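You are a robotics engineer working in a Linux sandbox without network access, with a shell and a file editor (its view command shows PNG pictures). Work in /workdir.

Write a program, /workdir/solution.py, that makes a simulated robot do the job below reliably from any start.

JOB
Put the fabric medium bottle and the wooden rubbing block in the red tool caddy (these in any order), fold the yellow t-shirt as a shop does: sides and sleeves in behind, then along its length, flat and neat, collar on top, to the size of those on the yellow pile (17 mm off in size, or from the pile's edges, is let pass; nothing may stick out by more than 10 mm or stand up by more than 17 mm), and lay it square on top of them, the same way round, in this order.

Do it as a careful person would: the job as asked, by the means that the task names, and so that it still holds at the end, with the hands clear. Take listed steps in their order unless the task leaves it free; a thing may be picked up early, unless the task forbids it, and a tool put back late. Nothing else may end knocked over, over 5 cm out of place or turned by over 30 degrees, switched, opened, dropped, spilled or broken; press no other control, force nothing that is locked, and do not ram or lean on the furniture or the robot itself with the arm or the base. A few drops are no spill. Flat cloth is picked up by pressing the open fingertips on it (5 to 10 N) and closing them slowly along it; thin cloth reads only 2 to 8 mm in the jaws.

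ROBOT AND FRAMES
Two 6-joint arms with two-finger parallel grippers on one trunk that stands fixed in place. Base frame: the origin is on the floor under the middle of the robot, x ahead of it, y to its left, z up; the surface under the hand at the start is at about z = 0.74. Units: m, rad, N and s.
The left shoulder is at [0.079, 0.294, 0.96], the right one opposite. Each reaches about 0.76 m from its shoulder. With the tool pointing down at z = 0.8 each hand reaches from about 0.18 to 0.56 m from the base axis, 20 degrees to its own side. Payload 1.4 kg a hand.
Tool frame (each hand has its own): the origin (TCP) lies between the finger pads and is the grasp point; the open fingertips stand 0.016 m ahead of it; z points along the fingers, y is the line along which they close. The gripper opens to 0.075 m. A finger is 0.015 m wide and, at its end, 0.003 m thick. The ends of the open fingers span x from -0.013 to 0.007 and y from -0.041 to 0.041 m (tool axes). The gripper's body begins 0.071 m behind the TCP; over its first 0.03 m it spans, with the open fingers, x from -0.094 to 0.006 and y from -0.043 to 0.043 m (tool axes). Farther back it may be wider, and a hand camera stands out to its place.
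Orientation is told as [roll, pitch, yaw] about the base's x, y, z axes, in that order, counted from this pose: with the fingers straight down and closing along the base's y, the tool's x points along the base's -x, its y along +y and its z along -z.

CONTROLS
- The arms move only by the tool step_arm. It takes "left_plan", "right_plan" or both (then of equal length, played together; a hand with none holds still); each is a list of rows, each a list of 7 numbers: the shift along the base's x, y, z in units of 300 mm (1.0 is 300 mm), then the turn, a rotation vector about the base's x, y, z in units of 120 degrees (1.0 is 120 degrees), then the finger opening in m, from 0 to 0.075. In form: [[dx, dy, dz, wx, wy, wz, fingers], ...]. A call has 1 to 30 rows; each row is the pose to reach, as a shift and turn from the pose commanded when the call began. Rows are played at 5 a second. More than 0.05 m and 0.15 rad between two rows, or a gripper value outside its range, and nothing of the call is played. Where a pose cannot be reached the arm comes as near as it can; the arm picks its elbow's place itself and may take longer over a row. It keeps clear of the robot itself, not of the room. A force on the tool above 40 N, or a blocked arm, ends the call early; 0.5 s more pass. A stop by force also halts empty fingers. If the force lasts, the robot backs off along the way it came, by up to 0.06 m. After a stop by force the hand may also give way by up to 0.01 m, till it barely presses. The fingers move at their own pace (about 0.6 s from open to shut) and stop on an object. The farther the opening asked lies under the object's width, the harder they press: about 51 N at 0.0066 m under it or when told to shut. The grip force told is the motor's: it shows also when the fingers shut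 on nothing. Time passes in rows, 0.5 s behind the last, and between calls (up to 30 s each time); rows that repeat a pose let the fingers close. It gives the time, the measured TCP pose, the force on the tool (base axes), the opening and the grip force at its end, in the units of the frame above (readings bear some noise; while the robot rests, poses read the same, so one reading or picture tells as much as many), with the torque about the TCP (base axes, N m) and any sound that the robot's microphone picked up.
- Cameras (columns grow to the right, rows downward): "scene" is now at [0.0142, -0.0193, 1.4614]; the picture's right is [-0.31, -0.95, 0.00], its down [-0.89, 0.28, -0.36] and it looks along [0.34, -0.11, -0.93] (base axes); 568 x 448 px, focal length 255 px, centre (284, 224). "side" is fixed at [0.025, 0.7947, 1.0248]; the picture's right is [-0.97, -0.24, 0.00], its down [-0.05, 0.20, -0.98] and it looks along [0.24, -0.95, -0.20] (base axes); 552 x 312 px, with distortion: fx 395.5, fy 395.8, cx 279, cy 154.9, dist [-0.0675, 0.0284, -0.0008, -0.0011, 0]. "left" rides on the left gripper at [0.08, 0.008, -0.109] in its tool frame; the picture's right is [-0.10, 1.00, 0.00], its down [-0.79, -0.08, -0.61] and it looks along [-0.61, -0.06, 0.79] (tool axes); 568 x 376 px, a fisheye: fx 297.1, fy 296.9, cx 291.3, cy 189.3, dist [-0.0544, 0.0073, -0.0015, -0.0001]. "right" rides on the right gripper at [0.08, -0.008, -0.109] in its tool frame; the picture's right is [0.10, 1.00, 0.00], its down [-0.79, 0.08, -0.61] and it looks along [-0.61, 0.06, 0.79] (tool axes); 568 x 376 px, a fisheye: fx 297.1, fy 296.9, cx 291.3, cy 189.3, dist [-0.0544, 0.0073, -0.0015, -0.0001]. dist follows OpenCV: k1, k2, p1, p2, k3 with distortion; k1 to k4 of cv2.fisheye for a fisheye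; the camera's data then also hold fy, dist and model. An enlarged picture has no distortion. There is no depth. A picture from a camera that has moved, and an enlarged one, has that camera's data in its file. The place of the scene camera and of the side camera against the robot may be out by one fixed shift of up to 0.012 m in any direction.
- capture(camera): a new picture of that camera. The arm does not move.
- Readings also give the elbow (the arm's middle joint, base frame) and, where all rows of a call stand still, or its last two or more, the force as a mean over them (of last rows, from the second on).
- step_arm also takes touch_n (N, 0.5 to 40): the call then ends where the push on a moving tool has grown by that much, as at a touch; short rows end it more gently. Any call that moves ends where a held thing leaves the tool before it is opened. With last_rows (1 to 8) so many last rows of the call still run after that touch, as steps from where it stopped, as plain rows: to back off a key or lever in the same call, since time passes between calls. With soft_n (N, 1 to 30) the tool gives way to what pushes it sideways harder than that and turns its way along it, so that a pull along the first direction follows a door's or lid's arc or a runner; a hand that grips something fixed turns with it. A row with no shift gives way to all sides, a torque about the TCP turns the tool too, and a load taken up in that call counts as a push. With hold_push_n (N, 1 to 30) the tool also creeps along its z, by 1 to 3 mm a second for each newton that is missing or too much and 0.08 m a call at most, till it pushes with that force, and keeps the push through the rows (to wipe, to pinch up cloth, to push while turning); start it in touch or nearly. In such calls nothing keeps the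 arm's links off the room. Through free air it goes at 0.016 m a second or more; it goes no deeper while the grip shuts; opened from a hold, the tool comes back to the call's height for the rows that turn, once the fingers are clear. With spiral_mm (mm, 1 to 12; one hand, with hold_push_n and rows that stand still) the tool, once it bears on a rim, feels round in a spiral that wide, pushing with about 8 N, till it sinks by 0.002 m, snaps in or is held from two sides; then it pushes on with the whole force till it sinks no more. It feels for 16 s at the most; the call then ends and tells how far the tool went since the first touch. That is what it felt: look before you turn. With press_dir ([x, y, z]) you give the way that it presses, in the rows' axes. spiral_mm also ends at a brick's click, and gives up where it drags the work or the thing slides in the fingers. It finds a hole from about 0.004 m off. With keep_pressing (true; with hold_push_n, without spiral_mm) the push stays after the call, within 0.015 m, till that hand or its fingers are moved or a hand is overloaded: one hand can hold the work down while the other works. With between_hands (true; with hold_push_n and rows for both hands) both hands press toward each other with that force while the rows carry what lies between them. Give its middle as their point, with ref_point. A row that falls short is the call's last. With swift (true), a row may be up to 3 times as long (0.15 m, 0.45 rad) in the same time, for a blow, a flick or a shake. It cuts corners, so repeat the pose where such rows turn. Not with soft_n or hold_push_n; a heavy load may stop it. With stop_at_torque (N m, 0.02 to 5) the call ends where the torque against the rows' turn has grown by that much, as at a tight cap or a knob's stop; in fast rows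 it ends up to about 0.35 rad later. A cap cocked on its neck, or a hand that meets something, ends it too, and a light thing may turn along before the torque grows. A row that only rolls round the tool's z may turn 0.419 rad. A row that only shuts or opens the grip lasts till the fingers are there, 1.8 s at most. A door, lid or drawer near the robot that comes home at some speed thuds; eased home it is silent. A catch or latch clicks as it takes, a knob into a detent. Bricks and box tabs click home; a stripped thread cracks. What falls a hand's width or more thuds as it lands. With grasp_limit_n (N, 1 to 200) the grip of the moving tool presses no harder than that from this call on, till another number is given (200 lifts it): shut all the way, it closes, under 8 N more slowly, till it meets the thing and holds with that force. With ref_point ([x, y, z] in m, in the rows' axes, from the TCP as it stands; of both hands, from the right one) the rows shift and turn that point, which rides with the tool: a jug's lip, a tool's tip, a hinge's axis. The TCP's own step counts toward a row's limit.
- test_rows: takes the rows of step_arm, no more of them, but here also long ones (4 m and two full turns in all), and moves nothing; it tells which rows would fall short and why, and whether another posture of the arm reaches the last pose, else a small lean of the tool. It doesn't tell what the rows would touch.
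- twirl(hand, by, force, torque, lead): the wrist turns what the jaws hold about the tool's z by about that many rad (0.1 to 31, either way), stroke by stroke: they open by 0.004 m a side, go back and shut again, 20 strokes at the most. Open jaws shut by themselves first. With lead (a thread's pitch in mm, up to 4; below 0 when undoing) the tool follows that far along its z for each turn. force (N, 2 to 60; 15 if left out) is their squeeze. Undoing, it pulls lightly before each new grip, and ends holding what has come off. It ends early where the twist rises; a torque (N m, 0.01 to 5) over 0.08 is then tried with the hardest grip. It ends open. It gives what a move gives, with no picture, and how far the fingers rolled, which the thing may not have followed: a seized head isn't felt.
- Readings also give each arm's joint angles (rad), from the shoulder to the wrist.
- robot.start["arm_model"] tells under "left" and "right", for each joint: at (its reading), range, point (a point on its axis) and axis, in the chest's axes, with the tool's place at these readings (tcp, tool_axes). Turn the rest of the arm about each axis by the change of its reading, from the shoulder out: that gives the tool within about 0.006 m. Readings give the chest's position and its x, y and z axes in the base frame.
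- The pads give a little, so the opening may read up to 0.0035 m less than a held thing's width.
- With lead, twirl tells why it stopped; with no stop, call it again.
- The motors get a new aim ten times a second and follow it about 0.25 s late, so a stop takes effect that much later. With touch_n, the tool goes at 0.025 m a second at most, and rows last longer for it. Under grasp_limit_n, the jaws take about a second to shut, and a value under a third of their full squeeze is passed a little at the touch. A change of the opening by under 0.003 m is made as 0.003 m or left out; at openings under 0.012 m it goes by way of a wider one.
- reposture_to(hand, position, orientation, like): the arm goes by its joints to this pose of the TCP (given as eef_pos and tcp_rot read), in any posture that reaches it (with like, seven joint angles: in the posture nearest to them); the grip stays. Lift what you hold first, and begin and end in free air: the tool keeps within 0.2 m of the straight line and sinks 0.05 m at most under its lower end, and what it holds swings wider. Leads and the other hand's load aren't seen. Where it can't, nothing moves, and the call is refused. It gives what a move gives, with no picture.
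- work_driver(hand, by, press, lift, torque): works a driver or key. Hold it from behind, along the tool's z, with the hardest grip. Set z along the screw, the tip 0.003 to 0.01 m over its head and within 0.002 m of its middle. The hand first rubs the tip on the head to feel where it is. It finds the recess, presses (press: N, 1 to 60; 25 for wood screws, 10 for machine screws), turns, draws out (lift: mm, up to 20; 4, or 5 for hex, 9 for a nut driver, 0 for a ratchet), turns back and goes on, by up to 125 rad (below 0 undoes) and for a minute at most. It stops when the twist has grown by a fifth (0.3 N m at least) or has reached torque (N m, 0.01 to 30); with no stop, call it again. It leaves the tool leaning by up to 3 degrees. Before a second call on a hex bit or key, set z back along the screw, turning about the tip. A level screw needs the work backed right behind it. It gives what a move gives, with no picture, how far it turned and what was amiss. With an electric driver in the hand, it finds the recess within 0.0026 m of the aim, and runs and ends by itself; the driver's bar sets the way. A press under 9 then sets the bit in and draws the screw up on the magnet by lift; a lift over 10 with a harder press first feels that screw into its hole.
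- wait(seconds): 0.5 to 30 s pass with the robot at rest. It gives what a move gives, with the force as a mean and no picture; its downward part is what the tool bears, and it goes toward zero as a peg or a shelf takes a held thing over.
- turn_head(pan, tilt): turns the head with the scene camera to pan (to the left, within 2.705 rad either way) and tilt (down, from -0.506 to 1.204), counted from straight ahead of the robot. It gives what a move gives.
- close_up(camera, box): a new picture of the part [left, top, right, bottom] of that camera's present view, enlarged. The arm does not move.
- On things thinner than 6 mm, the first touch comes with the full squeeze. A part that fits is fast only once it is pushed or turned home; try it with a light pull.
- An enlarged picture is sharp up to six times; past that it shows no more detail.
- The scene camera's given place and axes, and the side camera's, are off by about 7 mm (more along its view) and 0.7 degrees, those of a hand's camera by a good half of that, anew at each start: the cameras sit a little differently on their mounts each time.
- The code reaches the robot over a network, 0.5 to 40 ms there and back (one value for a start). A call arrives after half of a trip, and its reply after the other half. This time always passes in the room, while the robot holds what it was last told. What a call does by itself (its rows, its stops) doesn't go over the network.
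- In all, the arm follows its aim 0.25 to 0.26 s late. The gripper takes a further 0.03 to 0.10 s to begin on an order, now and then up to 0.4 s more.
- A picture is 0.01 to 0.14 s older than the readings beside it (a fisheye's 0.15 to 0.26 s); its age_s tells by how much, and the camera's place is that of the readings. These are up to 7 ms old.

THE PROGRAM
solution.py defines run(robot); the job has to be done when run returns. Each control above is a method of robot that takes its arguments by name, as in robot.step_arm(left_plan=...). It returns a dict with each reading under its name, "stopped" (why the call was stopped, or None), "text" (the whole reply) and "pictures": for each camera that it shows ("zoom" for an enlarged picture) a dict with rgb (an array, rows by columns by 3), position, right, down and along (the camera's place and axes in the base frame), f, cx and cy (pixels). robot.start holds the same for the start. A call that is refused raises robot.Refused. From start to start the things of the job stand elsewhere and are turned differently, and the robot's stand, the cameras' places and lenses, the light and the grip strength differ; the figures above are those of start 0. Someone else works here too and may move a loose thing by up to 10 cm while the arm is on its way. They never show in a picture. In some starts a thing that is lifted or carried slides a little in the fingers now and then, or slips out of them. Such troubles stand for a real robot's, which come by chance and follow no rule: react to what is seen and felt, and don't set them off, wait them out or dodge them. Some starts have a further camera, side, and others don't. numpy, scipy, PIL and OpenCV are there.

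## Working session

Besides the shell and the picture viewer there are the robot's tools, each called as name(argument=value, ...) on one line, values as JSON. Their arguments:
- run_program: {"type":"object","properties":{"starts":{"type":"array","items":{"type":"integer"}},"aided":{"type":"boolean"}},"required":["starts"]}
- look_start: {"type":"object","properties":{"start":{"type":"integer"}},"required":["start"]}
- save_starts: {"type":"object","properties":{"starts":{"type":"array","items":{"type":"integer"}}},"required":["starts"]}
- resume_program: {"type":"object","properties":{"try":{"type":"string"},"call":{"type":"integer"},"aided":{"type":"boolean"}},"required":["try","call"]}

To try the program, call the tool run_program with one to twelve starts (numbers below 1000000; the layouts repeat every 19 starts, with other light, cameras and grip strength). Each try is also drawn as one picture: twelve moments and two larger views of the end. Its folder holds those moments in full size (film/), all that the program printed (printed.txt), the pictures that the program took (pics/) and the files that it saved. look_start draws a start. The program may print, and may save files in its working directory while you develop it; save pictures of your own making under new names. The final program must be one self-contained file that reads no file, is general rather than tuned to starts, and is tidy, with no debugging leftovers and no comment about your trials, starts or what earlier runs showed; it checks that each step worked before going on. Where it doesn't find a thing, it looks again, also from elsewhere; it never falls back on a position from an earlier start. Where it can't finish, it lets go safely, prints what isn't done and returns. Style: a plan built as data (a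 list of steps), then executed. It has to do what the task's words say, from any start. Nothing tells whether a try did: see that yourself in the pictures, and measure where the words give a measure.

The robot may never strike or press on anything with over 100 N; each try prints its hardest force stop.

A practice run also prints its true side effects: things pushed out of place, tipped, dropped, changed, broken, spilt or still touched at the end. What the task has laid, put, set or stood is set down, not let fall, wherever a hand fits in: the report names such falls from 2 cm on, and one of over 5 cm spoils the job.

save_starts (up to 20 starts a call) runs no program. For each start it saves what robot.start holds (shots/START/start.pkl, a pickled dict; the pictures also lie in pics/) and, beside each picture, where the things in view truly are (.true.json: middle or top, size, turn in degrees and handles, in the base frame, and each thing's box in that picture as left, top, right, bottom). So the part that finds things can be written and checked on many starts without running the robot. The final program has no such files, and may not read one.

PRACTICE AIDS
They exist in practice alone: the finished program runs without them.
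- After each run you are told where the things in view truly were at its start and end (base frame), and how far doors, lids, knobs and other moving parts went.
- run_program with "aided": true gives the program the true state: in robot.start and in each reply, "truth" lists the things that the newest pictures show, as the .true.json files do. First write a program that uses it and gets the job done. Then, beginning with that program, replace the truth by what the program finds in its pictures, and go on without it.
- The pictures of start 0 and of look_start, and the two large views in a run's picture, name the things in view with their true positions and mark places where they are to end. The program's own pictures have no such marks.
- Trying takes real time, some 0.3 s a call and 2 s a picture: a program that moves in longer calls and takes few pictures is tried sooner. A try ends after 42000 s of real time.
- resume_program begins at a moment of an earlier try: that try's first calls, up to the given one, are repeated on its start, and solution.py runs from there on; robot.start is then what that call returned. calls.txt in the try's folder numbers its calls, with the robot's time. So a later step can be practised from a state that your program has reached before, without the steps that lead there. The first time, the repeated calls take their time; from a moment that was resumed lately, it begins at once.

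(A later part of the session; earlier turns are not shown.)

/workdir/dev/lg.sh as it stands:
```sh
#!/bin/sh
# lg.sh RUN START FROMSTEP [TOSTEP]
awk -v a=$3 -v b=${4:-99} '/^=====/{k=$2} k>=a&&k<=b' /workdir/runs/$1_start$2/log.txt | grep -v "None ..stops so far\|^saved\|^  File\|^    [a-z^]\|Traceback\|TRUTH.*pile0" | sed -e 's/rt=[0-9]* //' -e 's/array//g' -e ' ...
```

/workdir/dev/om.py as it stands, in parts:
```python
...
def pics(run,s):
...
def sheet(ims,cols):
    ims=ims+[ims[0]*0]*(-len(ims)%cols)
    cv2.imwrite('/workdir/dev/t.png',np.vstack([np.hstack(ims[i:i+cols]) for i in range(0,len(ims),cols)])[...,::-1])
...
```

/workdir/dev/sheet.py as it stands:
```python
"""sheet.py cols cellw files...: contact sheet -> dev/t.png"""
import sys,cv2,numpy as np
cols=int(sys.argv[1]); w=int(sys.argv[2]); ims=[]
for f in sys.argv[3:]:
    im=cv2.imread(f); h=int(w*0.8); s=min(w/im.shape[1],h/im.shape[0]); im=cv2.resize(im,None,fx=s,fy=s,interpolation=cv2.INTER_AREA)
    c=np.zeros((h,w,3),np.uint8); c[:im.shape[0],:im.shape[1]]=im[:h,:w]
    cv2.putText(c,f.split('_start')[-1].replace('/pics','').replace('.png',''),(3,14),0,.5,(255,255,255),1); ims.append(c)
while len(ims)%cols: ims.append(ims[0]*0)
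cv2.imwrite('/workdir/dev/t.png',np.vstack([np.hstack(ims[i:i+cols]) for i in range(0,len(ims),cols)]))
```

```bash
cd /workdir; W=170 dev/lg.sh 035 7 2 3 | grep -v "park\|register" | cut -c1-200 | head -40;  W=170 dev/lg.sh 036 12 2 2 | grep -v "park\|register" | cut -c1-200 | tail -14; W=170 dev/lg.sh 036 4 2 2 | grep -v "park\|register" | cut -c1-200 | head -40
```

```text
===== 2 put the block in the caddy
#41 look<look_for close_up
 > find_caddy Frame(origin=([0.449 , 0.1882]), angle=0.0)
 > look_for Frame(origin=([0.4848, 0.0162]), angle=38.04703903198242)
#43 t=47.6 move<hover_over n=12 L p=[0.4935 0.0233 0.8292] e=[3 3 4] lean=[37 17 -3] F=[-8.7, 6.6, -0.9] w=0.0639 g=0.0
#44 sight<left_hand_view capture
 > hover_over Frame(origin=([0.4872, 0.0152]), angle=38.65980529785156)
#46 t=48.9 move<pick_up n=1 L p=[0.493 0.0184 0.834 ] e=[ 0 -2 4] lean=[38 17 -3] F=[-9.5, 8.0, -0.5] w=0.0639 g=0.1
#48 t=49.8 move<pick_up n=2 L p=[0.4917 0.0238 0.7979] e=[-2 4 4] lean=[39 18 -2] F=[-1.8, 1.1, 3.4] w=0.0639 g=0.0
#49 t=50.6 settle<pick_up n=1 L p=[0.4967 0.0184 0.7963] e=[2 1 3] lean=[38 19 -3] F=[-9.4, 7.2, 0.7] w=0.0639 g=0.0
#50 t=51.3 settle<pick_up n=1 L p=[0.491 0.0221 0.7915] e=[-1 3 -2] lean=[38 18 -2] F=[8.8, -6.9, -1.8] w=0.0639 g=0.0
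#51 t=53.4 pick_up<put_in_caddy n=4 L p=[0.4922 0.0209 0.7577] e=[0 2 4] lean=[39 18 -3] F=[-0.2, 0.5, 3.0] w=0.0639 g=0.0
#52 t=55.0 grip<pick_up n=1 L p=[0.4927 0.0197 0.7561] e=[1 1 2] lean=[39 18 -3] F=[-9.1, 7.5, 0.1] w=0.0417 g=31.6
#54 t=56.9 move<pick_up n=3 L p=[0.4938 0.0202 0.8295] e=[0 0 0] lean=[39 18 -3] F=[0.3, 0.0, -0.2] w=0.0128 g=0.1
 ! stopped in row 3 (left hand): the held thing left the tool; the commanded pose is now the measured one ['stopped in row 3 (left hand): the held thing left the tool; th
#55 t=58.0 grip<set_down_and_clear n=1 L p=[0.4958 0.0196 0.8317] e=[ 2 -1 2] lean=[39 19 -3] F=[-11.1, 6.9, -0.4] w=0.0563 g=0.0
#59 look<look_for close_up
 > find_caddy Frame(origin=([0.449 , 0.1882]), angle=0.0)
#60 look<look_for close_up
 > find_caddy Frame(origin=([0.448 , 0.1872]), angle=0.0)
 > look_for Frame(origin=([ 0.4866, -0.0025]), angle=47.60256576538086)
 ~~~~~~^^^^^^^^^^^
 ~~~~~^^^^^^^^^^^^^^^^^^^
main.Trouble: the block is out of reach

#61 t=64.7 grip n=1 L p=[0.3781 0.4202 1.1182] e=[-2 0 -2] lean=[16 59 0] F=[2.8, -0.1, 3.5] w=0.0303 g=0.0
#61 t=64.7 grip n=1 R p=[ 0.4184 -0.4207 1.2787] e=[-2 -1 -1] lean=[-15 80 0] F=[0.7, -0.5, 0.5] w=0.0299 g=0.0
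#66 look close_up
TRUTH yellow t-shirt {'centre': [0.524, -0.19, 0.742], 'corners': [[0.293, -0.023, 0.742], [0.293, -0.356, 0.742], [0.639, -0.442, 0.743], [0.639, 0.062, 0.743]], 'top_z'
TRUTH pile {'centre': [0.44, -0.583, 0.771], 'yaw': -94.0, 'tilt': 0}
#52 t=53.9 move<pick_up n=3 L p=[ 0.3612 -0.043 0.8242] e=[ 3 -2 -6] lean=[12 0 -1] F=[1.8, -1.2, -2.9] w=0.0417 g=32.2
#54 t=55.0 move<set_in_caddy n=3 L p=[ 0.2933 -0.009 0.83 ] e=[-3 3 -4] lean=[11 -1 1] F=[4.3, -5.0, -2.1] w=0.0417 g=32.4
#55 sight<left_hand_view capture
 > find_caddy None
#57 t=57.3 move<set_in_caddy n=8 L p=[0.3788 0.1363 0.8332] e=[-2 1 -1] lean=[13 -1 1] F=[7.6, -2.1, -2.4] w=0.0417 g=32.6
#58 t=61.6 set_in_caddy<put_in_caddy n=12 L p=[0.3808 0.1352 0.7542] e=[0 0 0] lean=[12 0 0] F=[0.0, 0.5, 1.6] w=0.0417 g=32.3
 ! stopped in row 12 (left hand): the force on the tool changed by as much as was asked; the commanded pose now lies on the row's line, as far along as the tool got 
#59 t=62.5 grip<set_down_and_clear n=1 L p=[0.38 0.1359 0.7543] e=[-1 1 0] lean=[12 0 0] F=[5.9, -1.9, 1.4] w=0.0556 g=0.1
#63 look<look_for close_up
 > find_caddy Frame(origin=([0.346 , 0.1356]), angle=0.0)
 > look_for Frame(origin=([0.3848, 0.133 ]), angle=12.094757080078125)
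errors {'left': ([ 8.4, -2. , 6. , 0.1, -0.4, 0.2, 2.3, 1. , 1. ]), 'right': ([ -7.4, -11.2, 0.5, -0.2, -0. , 0. , 0.1, -0.2, 1.7])}
TRUTH (last seen) yellow t-shirt {'centre': [0.424, -0.24, 0.742], 'corners': [[0.193, -0.073, 0.742], [0.193, -0.406, 0.742], [0.539, -0.492, 0.743], [0.539, 0.012, 0.74
TRUTH (last seen) pile {'centre': [0.345, -0.611, 0.771], 'yaw': -85.0, 'tilt': 0}
===== 2 put the block in the caddy
#41 look<look_for close_up
 > find_caddy Frame(origin=([0.496 , 0.2389]), angle=0.0)
 > look_for Frame(origin=([0.5545, 0.1313]), angle=7.4958577156066895)
#43 t=45.2 move<hover_over n=11 L p=[0.5641 0.1326 0.8268] e=[2 2 2] lean=[ 7 20 -3] F=[-9.9, 3.6, -1.1] w=0.064 g=0.1
#44 sight<left_hand_view capture
 > hover_over Frame(origin=([0.5583, 0.1297]), angle=6.34019136428833)
#46 t=46.4 move<pick_up n=1 L p=[0.5647 0.132 0.8291] e=[-1 3 0] lean=[ 7 18 -3] F=[6.2, -1.4, 0.7] w=0.064 g=0.0
#48 t=47.3 move<pick_up n=2 L p=[0.5599 0.13 0.7964] e=[-6 1 3] lean=[ 6 17 0] F=[-0.7, 0.6, 2.2] w=0.064 g=0.1
#49 t=48.0 settle<pick_up n=1 L p=[0.57 0.1281 0.7952] e=[ 0 -1 2] lean=[ 6 18 -1] F=[-11.9, 3.8, 0.5] w=0.064 g=0.1
#50 t=48.7 settle<pick_up n=1 L p=[0.5648 0.1293 0.792 ] e=[-2 -1 -1] lean=[ 6 18 0] F=[9.5, -3.1, -1.4] w=0.064 g=0.0
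#51 t=50.2 pick_up<put_in_caddy n=5 L p=[0.564 0.1345 0.7848] e=[0 0 0] lean=[ 7 18 1] F=[-2.7, -0.2, 1.8] w=0.064 g=0.5
 ! stopped in row 3 (left hand): the force on the tool changed by as much as was asked; the commanded pose now lies on the row's line, as far along as the tool got 
#52 t=51.1 pick_up<put_in_caddy n=1 L p=[0.5675 0.131 0.8002] e=[ 4 -3 -5] lean=[ 6 18 0] F=[0.5, 0.5, -4.0] w=0.064 g=0.0
#54 t=51.9 move<pick_up n=1 L p=[0.5665 0.1244 0.7962] e=[ 0 -1 3] lean=[ 6 18 0] F=[-0.5, 0.4, 2.6] w=0.064 g=0.1
#55 t=53.6 pick_up<put_in_caddy n=5 L p=[0.5688 0.1237 0.7861] e=[0 0 0] lean=[ 6 19 0] F=[-8.4, 3.0, 2.0] w=0.064 g=0.0
 ! stopped in row 4 (left hand): the force on the tool changed by as much as was asked; the commanded pose now lies on the row's line, as far along as the tool got 
#56 t=54.3 pick_up<put_in_caddy n=1 L p=[0.5681 0.1235 0.8002] e=[-1 0 -6] lean=[ 6 19 0] F=[0.9, -0.9, -3.8] w=0.064 g=0.1
#58 t=55.0 move<pick_up n=1 L p=[0.5594 0.1353 0.7884] e=[-6 2 -5] lean=[ 7 16 0] F=[11.7, -4.1, -1.6] w=0.064 g=0.1
#59 t=55.8 settle<pick_up n=1 L p=[0.5702 0.1315 0.7948] e=[ 1 -1 1] lean=[ 7 18 -1] F=[-12.4, 4.6, 1.1] w=0.064 g=0.0
#60 t=56.5 settle<pick_up n=1 L p=[0.5612 0.1351 0.7883] e=[-5 1 -5] lean=[ 7 17 0] F=[11.8, -4.7, -0.9] w=0.064 g=0.0
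#61 t=58.0 pick_up<put_in_caddy n=4 L p=[0.5608 0.137 0.7854] e=[0 0 0] lean=[ 6 17 0] F=[-8.5, 3.0, -0.2] w=0.064 g=0.1
 ! stopped in row 3 (left hand): the force on the tool changed by as much as was asked; the commanded pose now lies on the row's line, as far along as the tool got 
#62 t=58.7 pick_up<put_in_caddy n=1 L p=[0.5635 0.1362 0.8 ] e=[ 3 -1 -5] lean=[ 6 17 0] F=[2.8, -0.4, -3.1] w=0.064 g=0.0
#64 t=59.4 move<pick_up n=1 L p=[0.5639 0.1232 0.795 ] e=[-3 2 2] lean=[ 6 17 0] F=[-10.6, 4.5, 0.7] w=0.064 g=0.1
#65 t=60.9 pick_up<put_in_caddy n=5 L p=[0.5686 0.1214 0.7871] e=[0 0 0] lean=[ 6 18 0] F=[-12.3, 5.2, 1.5] w=0.064 g=0.1
 ! stopped in row 3 (left hand): the force on the tool changed by as much as was asked; the commanded pose now lies on the row's line, as far along as the tool got 
#66 t=61.6 pick_up<put_in_caddy n=1 L p=[0.5699 0.1207 0.8017] e=[ 1 -1 -5] lean=[ 6 18 0] F=[-0.6, 0.0, -2.9] w=0.064 g=0.1
#67 t=62.4 grip<set_down_and_clear n=1 L p=[0.5672 0.1216 0.8017] e=[-1 0 -5] lean=[ 6 18 0] F=[-1.5, 0.5, -3.2] w=0.064 g=0.1
#71 look<look_for close_up
 > find_caddy Frame(origin=([0.496 , 0.2389]), angle=0.0)
 > look_for Frame(origin=([0.5549, 0.137 ]), angle=7.594643592834473)
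#73 t=69.3 move<hover_over n=11 L p=[0.5643 0.1334 0.8279] e=[ 2 -1 3] lean=[ 7 19 0] F=[-12.3, 4.7, 0.2] w=0.064 g=0.0
#74 sight<left_hand_view capture
 > hover_over Frame(origin=([0.562 , 0.1426]), angle=7.765166282653809)
#76 t=70.5 move<pick_up n=1 L p=[0.5681 0.1404 0.8262] e=[-2 2 3] lean=[ 9 18 -2] F=[-10.7, 3.3, 0.0] w=0.064 g=0.0
#78 t=71.4 move<pick_up n=2 L p=[0.568 0.1375 0.7953] e=[-2 -1 2] lean=[ 8 18 -1] F=[-9.6, 3.9, 1.5] w=0.064 g=0.1
#79 t=73.7 pick_up<put_in_caddy n=5 L p=[0.5699 0.1365 0.7533] e=[ 0 -2 4] lean=[ 8 18 -1] F=[-1.8, 1.0, 4.0] w=0.0638 g=0.1
#80 t=75.2 grip<pick_up n=1 L p=[0.569 0.1371 0.7514] e=[-1 -1 2] lean=[ 8 18 -1] F=[-0.8, -0.1, 1.8] w=0.0416 g=31.2
#82 t=76.3 move<pick_up n=3 L p=[0.5747 0.1382 0.8278] e=[ 5 0 -4] lean=[ 8 19 -3] F=[10.3, -4.2, -0.6] w=0.0416 g=31.1
```

```bash
cd /workdir; python3 - <<'E'
import sys; sys.path.insert(0,'/workdir/dev')
from om import *
import os
out=[]
for s in ('10','40','4'):
    P=pics('036',s)
    out+=[[p for p,e in P if e[0]=='1' and e[3:]==('close_up','scene')][0],[p for p,e in P if e[0]=='1' and e[3:]==('capture','left')][0],[p for p,e in P if e[0]=='2' and e[3:]==('close_up','scene')][-1]]
os.system('python3 dev/sheet.py 3 600 '+' '.join(out[:6]))
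E
```

```text
(no output)
```

View /workdir/dev/t.png

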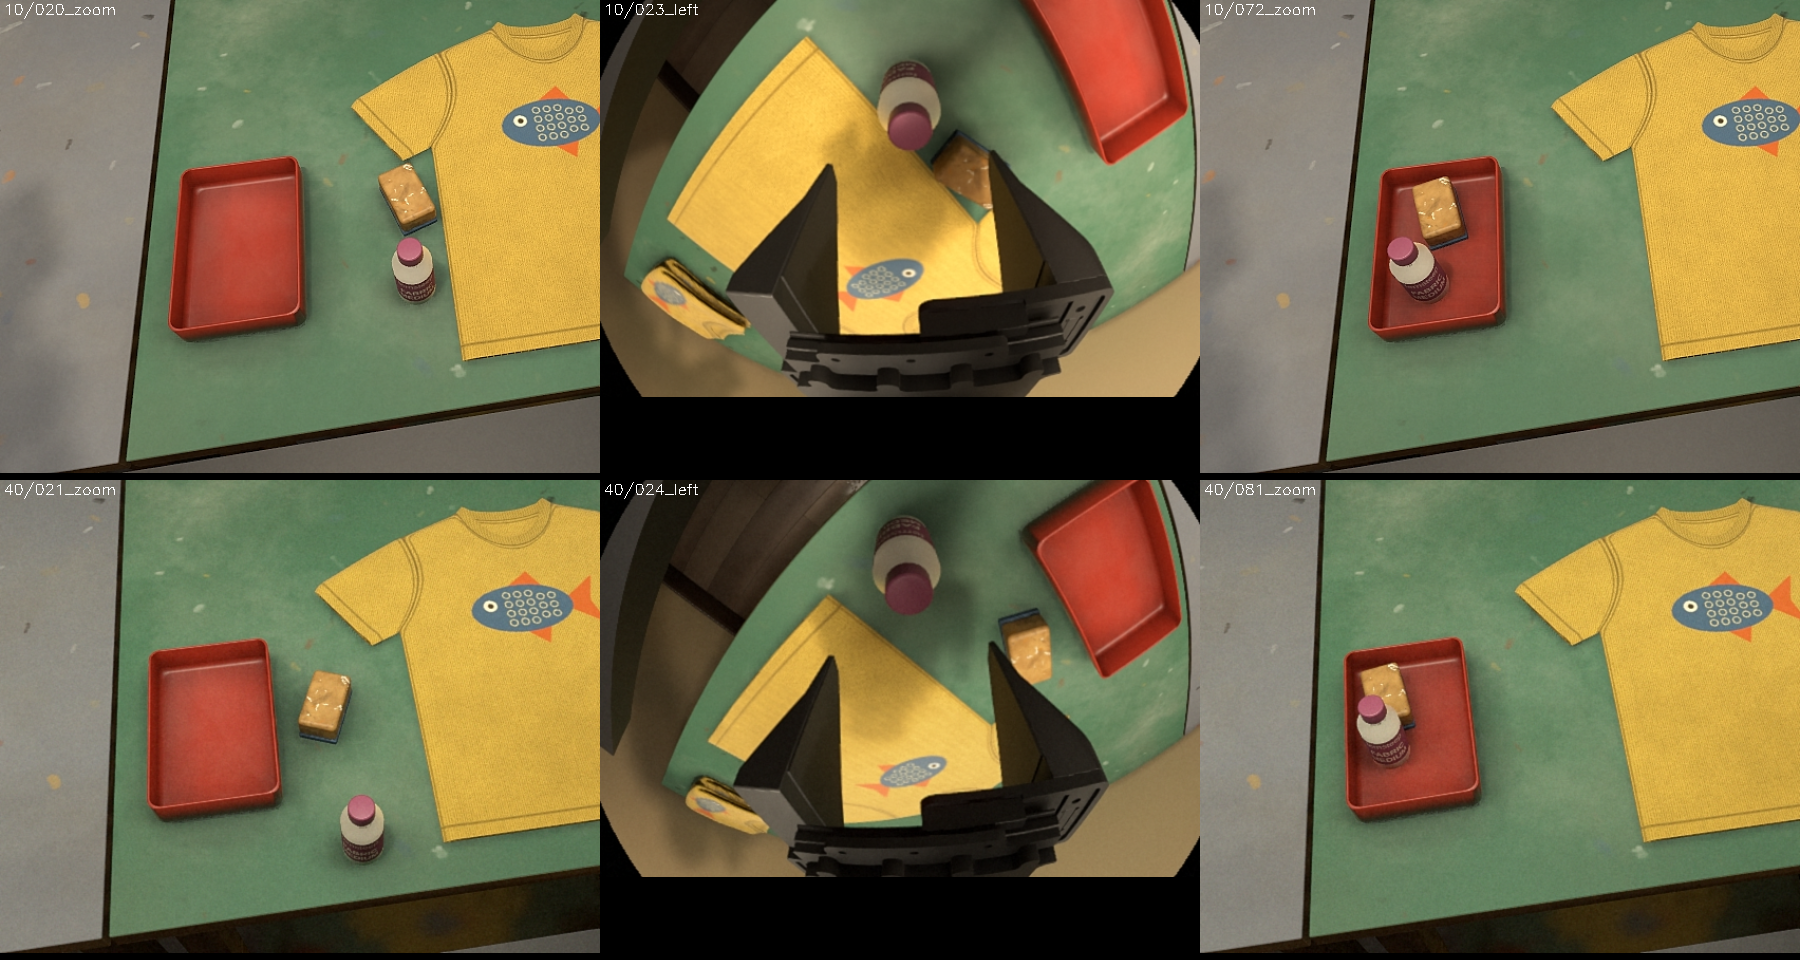

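```bash
cd /workdir; cat src/a_head.py src/b_view.py
```

```text
"""Put the bottle and the block in the caddy, fold the t-shirt and lay it on the pile.

The shirt lies face up, so each fold is made by pinching its line at both ends, lifting it until
the part to be hidden hangs free, and laying the line down over that part. The last fold needs
both hands over the pile, so the pile is drawn in for it and slid back to its place afterwards.

Points are in the base frame, in metres; angles are in degrees.
"""
import copy
import itertools
from dataclasses import dataclass, replace

import cv2
import numpy as np
from scipy import ndimage
from scipy.spatial import cKDTree
from scipy.spatial.transform import Rotation

HANDS = ("left", "right")
SIDES = {"left": 1, "right": -1}
UP = np.array([0.0, 0.0, 1.0])
LEVEL = np.diag([1.0, 1.0, 0.0])
CORNERS = np.array([(0.5, 0.5), (0.5, -0.5), (-0.5, -0.5), (-0.5, 0.5)])

TABLE_Z = 0.74
CLOTH_Z = 0.743
PILE_Z = 0.78
TABLE_AREA = (0.15, 0.90, -0.85, 0.45)


class Trouble(Exception):
    """A step did not work and cannot be put right."""


# ---------------------------------------------------------------- geometry

def unit(angle):
    return np.array([np.cos(np.radians(angle)), np.sin(np.radians(angle))])


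def heading(vector):
    return float(np.degrees(np.arctan2(vector[1], vector[0])))


def raised(points, z):
    """Plane points at height z."""
    points = np.asarray(points, float)[..., :2]
    return np.concatenate([points, np.full(points.shape[:-1] + (1,), z)], -1)


def box_round(points, margin):
    """(least x, greatest x, least y, greatest y) round some points."""
    points = np.atleast_2d(points)[:, :2]
    low, high = points.min(0) - margin, points.max(0) + margin
    return low[0], high[0], low[1], high[1]


def grid_over(box, cell):
    return np.stack(np.meshgrid(np.arange(box[0], box[1], cell), np.arange(box[2], box[3], cell), indexing="ij"), -1)


def normed(vectors):
    return vectors / (np.linalg.norm(vectors, axis=-1, keepdims=True) + 1e-12)


def trace(corners, z, step=0.002):
    """An outline along some corners, with the cloth on its left: rows of x, y, z and the way into the cloth."""
    corners = np.asarray(corners)
    points = np.vstack([np.linspace(a, b, 1 + int(np.linalg.norm(b - a) / step), endpoint=False)
                        for a, b in zip(corners, corners[1:])])
    return np.hstack([raised(points, z), normed(np.gradient(points, axis=0))[:, ::-1] * [-1, 1]])


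@dataclass(frozen=True)
class Frame:
    """A place on the table with a direction: u runs along it, v to the left of it."""
    origin: np.ndarray
    angle: float

    @property
    def axes(self):
        return np.array([unit(self.angle), unit(self.angle + 90)])

    def at(self, uv):
        return self.origin + np.asarray(uv, float) @ self.axes

    def local(self, points):
        return (np.asarray(points, float)[..., :2] - self.origin) @ self.axes.T

    def shifted(self, uv):
        return Frame(self.at(uv), self.angle)

    def place(self, outline):
        """An outline given in this frame, in the base frame."""
        return np.column_stack([self.at(outline[:, :2]), outline[:, 2], outline[:, 3:] @ self.axes])


def rectangle(points):
    """The least rectangle round some points: its frame (u along the longer side), length and width."""
    centre, size, angle = cv2.minAreaRect((points * 1000).astype(np.float32))
    if size[0] < size[1]:
        size, angle = size[::-1], angle + 90
    return Frame(np.array(centre) / 1000, (angle + 90) % 180 - 90), size[0] / 1000, size[1] / 1000


# ---------------------------------------------------------------- pictures

# Each colour is a test on log(red / green) and log(green / blue), balanced on the green table top.
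TABLE_COLOUR = (-0.28, 0.28)
COLOURS = {
    "table": lambda red, yellow: (red < -0.11) & (yellow > 0.08) & (yellow < 0.55),
    "cool": lambda red, yellow: (red < -0.08) & (yellow < 0.55),
    "cloth": lambda red, yellow: (red > -0.1) & (yellow > 0.54) & (yellow - red > 0.42),
    "orange": lambda red, yellow: (red > 0.3) & (yellow > 0.45),
    "print": lambda red, yellow: (red < 0.12) & (yellow < 0.28),
    "caddy": lambda red, yellow: (red > 0.55) & (yellow > -0.05) & (yellow < 0.55),
    "cap": lambda red, yellow: (red > 0.22) & (yellow < -0.04),
    "wood": lambda red, yellow: (red > 0.04) & (red < 0.55) & (yellow > 0.24) & (yellow < 0.66) & (abs(yellow - red - 0.26) < 0.26),
}


def down_to(rise, rays):
    """How far some rays have gone in the plane when they have risen by so much."""
    return rays[..., :2] * rise / np.minimum(rays[..., 2:], -1e-3)


class View:
    """A picture with its camera."""

    def __init__(self, picture):
        self.position = np.array(picture["position"], float)
        self.axes = np.array([picture[name] for name in ("right", "down", "along")], float)
        self.focal = np.array([picture["f"], picture.get("fy", picture["f"])], float)
        self.centre = np.array([picture["cx"], picture["cy"]], float)
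        self.fisheye = picture["dist"] if picture.get("model") == "fisheye" else None
        logs = np.log(cv2.GaussianBlur(np.asarray(picture["rgb"], np.float32), (0, 0), 0.9) + 4)
        self.light = logs.mean(2)
        self.redness = logs[..., 0] - logs[..., 1]
        self.yellowness = logs[..., 1] - logs[..., 2]
        table = self.colour("table")
        if table.mean() > 0.02:
            self.redness += TABLE_COLOUR[0] - np.median(self.redness[table])
            self.yellowness += TABLE_COLOUR[1] - np.median(self.yellowness[table])
        overexposed = logs[..., 0] > np.log(252)
        self.redness[overexposed] = np.maximum(self.redness[overexposed], 0.1)

    def moved(self, motion, about):
        """The same picture, its camera shifted by motion[:3] and turned about a point by motion[3:]."""
        turn = Rotation.from_rotvec(motion[3:]).as_matrix()
        view = copy.copy(self)
        view.position = about + turn @ (self.position - about) + motion[:3]
        view.axes = self.axes @ turn.T
        return view

    def _lens(self, angle):
        return angle * (1 + sum(k * angle ** (2 * i + 2) for i, k in enumerate(self.fisheye)))

    def project(self, points):
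        seen = (np.asarray(points, float) - self.position) @ self.axes.T
        if self.fisheye is None:
            return self.centre + self.focal * seen[..., :2] / np.maximum(seen[..., 2:], 1e-4)
        radius = np.linalg.norm(seen[..., :2], axis=-1, keepdims=True) + 1e-12
        angle = np.minimum(np.arctan2(radius, seen[..., 2:]), 1.6)
        return self.centre + self.focal * seen[..., :2] / radius * self._lens(angle)

    def rays(self, pixels):
        """The directions in which some pixels look."""
        rays = (pixels - self.centre) / self.focal
        if self.fisheye is None:
            return raised(rays, 1.0) @ self.axes
        radius = np.linalg.norm(rays, axis=-1, keepdims=True) + 1e-12
        angles = np.linspace(0, 1.6, 400)
        angle = np.interp(radius, self._lens(angles), angles)
        return np.concatenate([rays / radius * np.sin(angle), np.cos(angle)], -1) @ self.axes

    def ground(self, pixels, z):
        """Where the rays of some pixels meet the level z."""
        return self.position[:2] + down_to(z - self.position[2], self.rays(pixels))

    def sample(self, image, points):
        """What an image of this view holds at some points in space."""
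        columns, rows = self.project(points).astype(int).T
        return image.take(np.ravel_multi_index((rows, columns), image.shape, mode="clip"))

    def colour(self, name):
        """The pixels of one of the COLOURS."""
        return COLOURS[name](self.redness, self.yellowness) & (self.light > np.log(24))

    def laid(self, image, grid, z):
        """An image of this view, laid out on a grid of plane points at height z."""
        pixels = (self.project(raised(grid, z)) - 0.5).astype(np.float32)
        return cv2.remap(image.astype(np.float32), pixels[..., 0], pixels[..., 1], cv2.INTER_LINEAR)

    def patches(self, mask, box, heights, least_area, cell=0.001):
        """Connected sets of plane points that show on the mask at all the heights, the largest first."""
        grid = grid_over(box, cell)
        hit = np.all([self.laid(mask, grid, z) > 0.5 for z in heights], 0)
        hit = ndimage.binary_opening(ndimage.binary_fill_holes(hit), iterations=2)
        labels, _ = ndimage.label(hit)
        areas = np.bincount(labels.ravel())[1:] * cell ** 2
        return [grid[labels == k + 1] for k in np.argsort(-areas) if areas[k] >= least_area]

    def cloth_edges(self):
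        """Where the yellow cloth meets the green table or the blue print: rows of a pixel and the way into the cloth."""
        yellow = ndimage.binary_erosion(self.colour("cloth") & (self.light > np.log(45)), iterations=2)
        if not yellow.any():
            return np.zeros((0, 4))
        warmth = self.redness + self.yellowness
        level = warmth - np.median(warmth[yellow]) + 0.5
        cool = ndimage.binary_erosion(self.colour("cool"))
        near = ndimage.maximum_filter(yellow, 13) & ndimage.maximum_filter(cool, 33)
        inward = normed(np.stack(np.gradient(cv2.GaussianBlur(level, (0, 0), 1.5))[::-1], -1))
        here, found = level[:-1, :-1], []
        for step, there in (((1, 0), level[:-1, 1:]), ((0, 1), level[1:, :-1])):
            rows, columns = np.nonzero((here * there < 0) & near[:-1, :-1])
            part = here[rows, columns] / (here[rows, columns] - there[rows, columns])
            found.append(np.hstack([np.stack([columns, rows], -1) + 0.5 + np.outer(part, step), inward[rows, columns]]))
        return np.concatenate(found)

    def outline(self, edges, z):
        """Edges of the picture as an outline at height z."""
        points = self.ground(edges[:, :2], z)
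        along = self.ground(edges[:, :2] + edges[:, :1:-1] * [-1, 1], z) - points
        return np.hstack([raised(points, z), normed(along)[:, ::-1] * [-1, 1]])

    def fingertip(self, guess, reach=36):
        """The pixel at the top of the dark finger that stands up near a guess."""
        left, top = (guess - reach).astype(int)
        light = np.exp(self.light[top:top + 3 * reach, left:left + 2 * reach])
        dark = np.percentile(light, 6)
        labels, _ = ndimage.label(light < dark + 0.45 * (np.percentile(light[:reach // 2], 25) - dark))
        rows, columns = np.nonzero(labels == np.bincount(labels[-1], minlength=2)[1:].argmax() + 1)
        return np.array([left + columns[rows < rows.min() + 3].mean(), top + rows.min()]) + 0.5 if len(rows) else guess


def camera_shift(view, fingertips):
    """How far a hand's camera sits from its given place, to judge by its two fingertips; None if they are unclear."""
    expected = view.project(fingertips)
    misses = (np.array([view.fingertip(pixel) for pixel in expected]) - expected).ravel()
    slopes = np.stack([(view.project(fingertips - nudge) - expected).ravel() / 0.001 for nudge in np.eye(3) * 0.001], 1)
    shift = np.linalg.solve(slopes.T @ slopes + np.eye(3) / 0.005 ** 2, slopes.T @ misses)
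    return shift if np.abs(misses - slopes @ shift).max() < 2 and np.linalg.norm(shift) < 0.025 else None


@dataclass(frozen=True)
class Fit:
    """A motion of a camera that lays an outline on the edges that it shows; `knowledge` is the inverse of its covariance."""
    motion: np.ndarray
    knowledge: np.ndarray
    matched: int
    cost: float


def rough_motions(view, edges, outline, about, doubt):
    """Of many likely motions of a camera, the few that bring most edge pixels near an outline."""
    spread = np.sqrt(np.diag(doubt))
    if spread.max() < 0.019:
        return []
    motions = np.random.default_rng(0).uniform(-3, 3, (1500, 6)) * np.where(spread > 0.019, spread, 0)
    turns = Rotation.from_rotvec(motions[:, 3:]).as_matrix()
    places = (about + turns @ (view.position - about) + motions[:, :3])[:, None]
    rises, edges = outline[:, 2].mean() - places[..., 2:], edges[::1 + len(edges) // 150]
    runs = down_to(rises, view.rays(edges[:, :2]) @ turns.transpose(0, 2, 1))
    inward = np.broadcast_to(view.outline(edges, CLOTH_Z)[:, 3:], runs.shape)
    gaps, _ = cKDTree(outline[:, [0, 1, 3, 4]] * [1, 1, 0.01, 0.01]).query(
        np.dstack([places[..., :2] + runs, 0.01 * inward]), distance_upper_bound=0.06)
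    angles = gaps / np.hypot(np.linalg.norm(runs, axis=2), rises[..., 0])
    costs = np.minimum(angles / 0.05, 1).mean(1) + 0.004 * np.square(motions / spread).sum(1)
    return motions[costs.argsort()[:4]]


def refined(motion, view, edges, outline, about, doubt, noise):
    """The best fit near a given motion."""
    prior, onward = np.linalg.inv(doubt), raised(outline[:, :2:-1] * [0.001, -0.001], 0.0)
    for slack in (14, 10, 7, 7, 5, 5, 3.5, 3.5, 2.5, 2.5):
        now = view.moved(motion, about)
        pixels = now.project(outline[:, :3])
        normals = normed(now.project(outline[:, :3] + onward) - pixels)[:, ::-1] * [1, -1]
        gaps, nearest = cKDTree(np.hstack([pixels, 10 * normals])).query(edges * [1, 1, 10, 10])
        points, pixels, normals = outline[nearest, :3], pixels[nearest], normals[nearest]
        misses = ((edges[:, :2] - pixels) * normals).sum(1)
        gaps = np.maximum(abs(misses), gaps - 4)
        slopes = np.stack([((view.moved(motion + nudge, about).project(points) - pixels) * normals).sum(1) / 1e-4
                           for nudge in np.eye(6) * 1e-4], 1)
        weights = (noise * np.hypot(1, 0.0027 * slopes[:, 2]) * (1 + (gaps / slack) ** 2)) ** -2
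        knowledge = slopes.T @ (slopes * weights[:, None])
        motion = motion + np.linalg.solve(knowledge + prior, slopes.T @ (weights * misses) - prior @ motion)
    return Fit(motion, knowledge, 2 * int((gaps < 2.5).sum()), np.minimum(gaps / 5, 1).sum() + 2 * motion @ prior @ motion)


def register(view, outline, about, doubt, noise=3.0):
    """The best fit of an outline. doubt is the covariance of the camera's motion, noise that of an edge, in pixels."""
    edges = view.cloth_edges()[::2]
    if len(edges) < 20:
        return Fit(np.zeros(6), np.zeros((6, 6)), 0, np.inf)
    return min((refined(start, view, edges, outline, about, doubt, noise)
                for start in (np.zeros(6), *rough_motions(view, edges, outline, about, doubt))), key=lambda fit: fit.cost)


def chart(view, box, z):
    """The cloth edges that a view shows inside a box, as an outline at height z."""
    outline = view.outline(view.cloth_edges(), z)
    outline = outline[(outline[:, :2] > box[::2]).all(1) & (outline[:, :2] < box[1::2]).all(1)]
    return outline[np.unique(np.round(outline[:, :2] / 0.0015), axis=0, return_index=True)[1]]
```

```bash
cd /workdir; cat src/c_find.py
```

```text
# ---------------------------------------------------------------- finding things

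# The left half of the flat shirt: u from the hem to the collar, v from the middle line.
HALF_SHIRT = np.array([(0, 0), (0, 0.1665), (0.2605, 0.1665), (0.2463, 0.2037), (0.336, 0.26), (0.345, 0.255),
                       (0.398, 0.1645), (0.4263, 0.0943), (0.4364, 0.0683), (0.4496, 0.0544),
                       (0.438, 0.035), (0.434, 0)])
SHIRT_OUTLINE = trace(np.vstack([HALF_SHIRT * [1, -1], HALF_SHIRT[-2::-1]]), CLOTH_Z)
SHIRT_LENGTH, SHIRT_MIDDLE, PRINT_ON_SHIRT = 0.45, np.array([0.227, 0.0]), np.array([0.276, 0.017])
PRINT_FROM_COLLAR = PRINT_ON_SHIRT - (SHIRT_LENGTH, 0)

# A shirt of the pile, from its middle: its four sides and the oval of its print.
FOLDED_LENGTH, FOLDED_WIDTH = 0.227, 0.184
PRINT_ON_PILE, PRINT_RADII = np.array([-0.057, 0.017]), np.array([0.0355, 0.057])
CIRCLE = unit(np.arange(0, 360, 2)).T
# What the cameras see of the pile against the table: its right side and its collar; and its print.
PILE_RIM = [(-0.09, -0.087), (-0.07, -0.09), (-0.01, -0.094), (0.087, -0.091), (0.0914, -0.085), (0.099, -0.058),
            (0.109, -0.044), (0.102, -0.025), (0.0974, 0.002), (0.102, 0.035), (0.1095, 0.053), (0.103, 0.06)]
PILE_OUTLINE = np.vstack([trace(PILE_RIM, PILE_Z - 0.009), trace(PRINT_ON_PILE + CIRCLE[::-1] * PRINT_RADII, PILE_Z - 0.002, 1)])
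# The seam round the front of the neck, from the point between the collar's tips.
NECK_SEAM = 0.061 * unit(np.arange(104, 257, 2)).T - (0.0075, 0)

CADDY_SIZE, CADDY_HEIGHT = np.array([0.19, 0.13]), 0.04


def cloth_patches(view, box, heights, least_area, cell=0.001):
    cloth = view.colour("cloth") | view.colour("orange")
    if not cloth.any():
        return []
    lit = view.light > np.percentile(view.light[cloth], 75) - 1.0
    return view.patches(ndimage.binary_closing(cloth & lit, iterations=2), box, heights, least_area, cell)


def guess_shirt(view):
    """A rough frame for the flat shirt: the origin in the middle of the hem, u toward the collar."""
    patches = cloth_patches(view, TABLE_AREA, [CLOTH_Z], 0.12, cell=0.003)
    if not patches:
        return None
    edges = cKDTree(chart(view, box_round(patches[0], 0.02), CLOTH_Z)[:, :2])
    frames = [Frame(patches[0].mean(0), angle).shifted(-SHIRT_MIDDLE) for angle in range(-180, 180, 4)]
    return min(frames, key=lambda frame: np.minimum(edges.query(frame.at(SHIRT_OUTLINE[::4, :2]))[0], 0.03).mean())


def fit_outline(view, guess, outline, tilt=1e-4, least=200):
    """The frame in which an outline lies on the cloth, and the error in the camera's height and tilt that it shows."""
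    fit = register(view, guess.place(outline), view.position, np.diag([0.03, 0.03, tilt, tilt, tilt, 0.1]) ** 2)
    if fit.matched < least:
        return None
    turn, foot = -np.degrees(fit.motion[5]), view.position[:2]
    frame = Frame(Frame(foot, turn).at(guess.origin - foot - fit.motion[:2]), guess.angle + turn)
    return frame, fit.motion * [0, 0, 1, 1, 1, 0]


def find_prints(view, box, z):
    """The frames of the blue ovals on the shirts' chests: u toward the collar, the long axis along v."""
    on_cloth = ndimage.binary_fill_holes(view.colour("cloth") | view.colour("orange"))
    for oval in view.patches(ndimage.binary_closing(view.colour("print") & on_cloth, iterations=2), box, [z], 0.004):
        spreads, axes = np.linalg.eigh(np.cov(oval.T))
        if 2 * np.sqrt(spreads[1]) < 1.3 * PRINT_RADII[1]:
            yield Frame(oval.mean(0), (heading(axes[:, 0]) + 90) % 180 - 90)


def find_collar(view, guess, z):
    """The point between the collar's tips, which lie on the table near the origin of a frame."""
    patches = cloth_patches(view, box_round(guess.origin, 0.13), [z], 0.002)
    if not patches:
        raise Trouble("the collar is not in view")
    points = np.vstack(patches)
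    for _ in range(2):
        u, v = guess.local(points).T
        tips = [points[np.where((abs(side * v - 0.055) < 0.028) & (u < 0.07), u, -1).argmax()] for side in (1, -1)]
        guess = Frame(np.mean(tips, 0), guess.angle)
    return guess.origin


def find_neck(view, guess, z, reach=0.05):
    """The same point, found by the seam round the neck, which may be half hidden and lie over other cloth."""
    grid = guess.at(grid_over(box_round([0, 0], reach + 0.08), 0.001))
    light = cv2.GaussianBlur(view.laid(view.light, grid, z), (0, 0), 0.7)
    cloth = ndimage.binary_erosion(view.laid(view.colour("cloth"), grid, z) > 0.5, iterations=4)
    seams = np.minimum(cv2.morphologyEx(light, cv2.MORPH_BLACKHAT, np.ones((5, 5))), 0.1) * cloth
    seams = cv2.GaussianBlur(seams, (0, 0), 1.8) - cv2.GaussianBlur(seams, (0, 0), 5)
    votes = np.mean([np.roll(seams, -shift, (0, 1)) for shift in np.round(NECK_SEAM * 1000).astype(int)], 0)[80:-80, 80:-80]
    print("votes", votes.max())
    return grid[80:-80, 80:-80].reshape(-1, 2)[votes.argmax()] if votes.max() > 0.005 else None


def find_caddy(view, box):
    for patch in view.patches(ndimage.binary_closing(view.colour("caddy"), iterations=3), box,
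                              [TABLE_Z + 0.008, TABLE_Z + CADDY_HEIGHT - 0.002], 0.008, cell=0.002):
        frame, *size = rectangle(patch)
        if np.abs(size - CADDY_SIZE).max() < 0.028:
            return frame
    return None


def find_bottle(view, box):
    """The frame of the standing bottle, found by its cap, the brightest pink patch."""
    caps = [patch for patch in view.patches(view.colour("cap"), box, [TABLE_Z + 0.094, TABLE_Z + 0.1], 0.00015)
            if rectangle(patch)[1] < 0.04]
    caps.sort(key=lambda patch: view.sample(view.light, raised(patch, TABLE_Z + 0.1)).mean())
    return Frame(caps[-1].mean(0), 0.0) if caps else None


def find_block(view, box):
    """The frame of the block, u along its length."""
    wood = ndimage.binary_closing(view.colour("wood") & ~view.colour("cloth"), iterations=2)
    for patch in view.patches(wood, box, [TABLE_Z + 0.024, TABLE_Z + 0.034], 0.0015):
        frame, length, width = rectangle(patch)
        if 0.05 < length < 0.09 and 0.028 < width < 0.058:
            return frame
    return None
```

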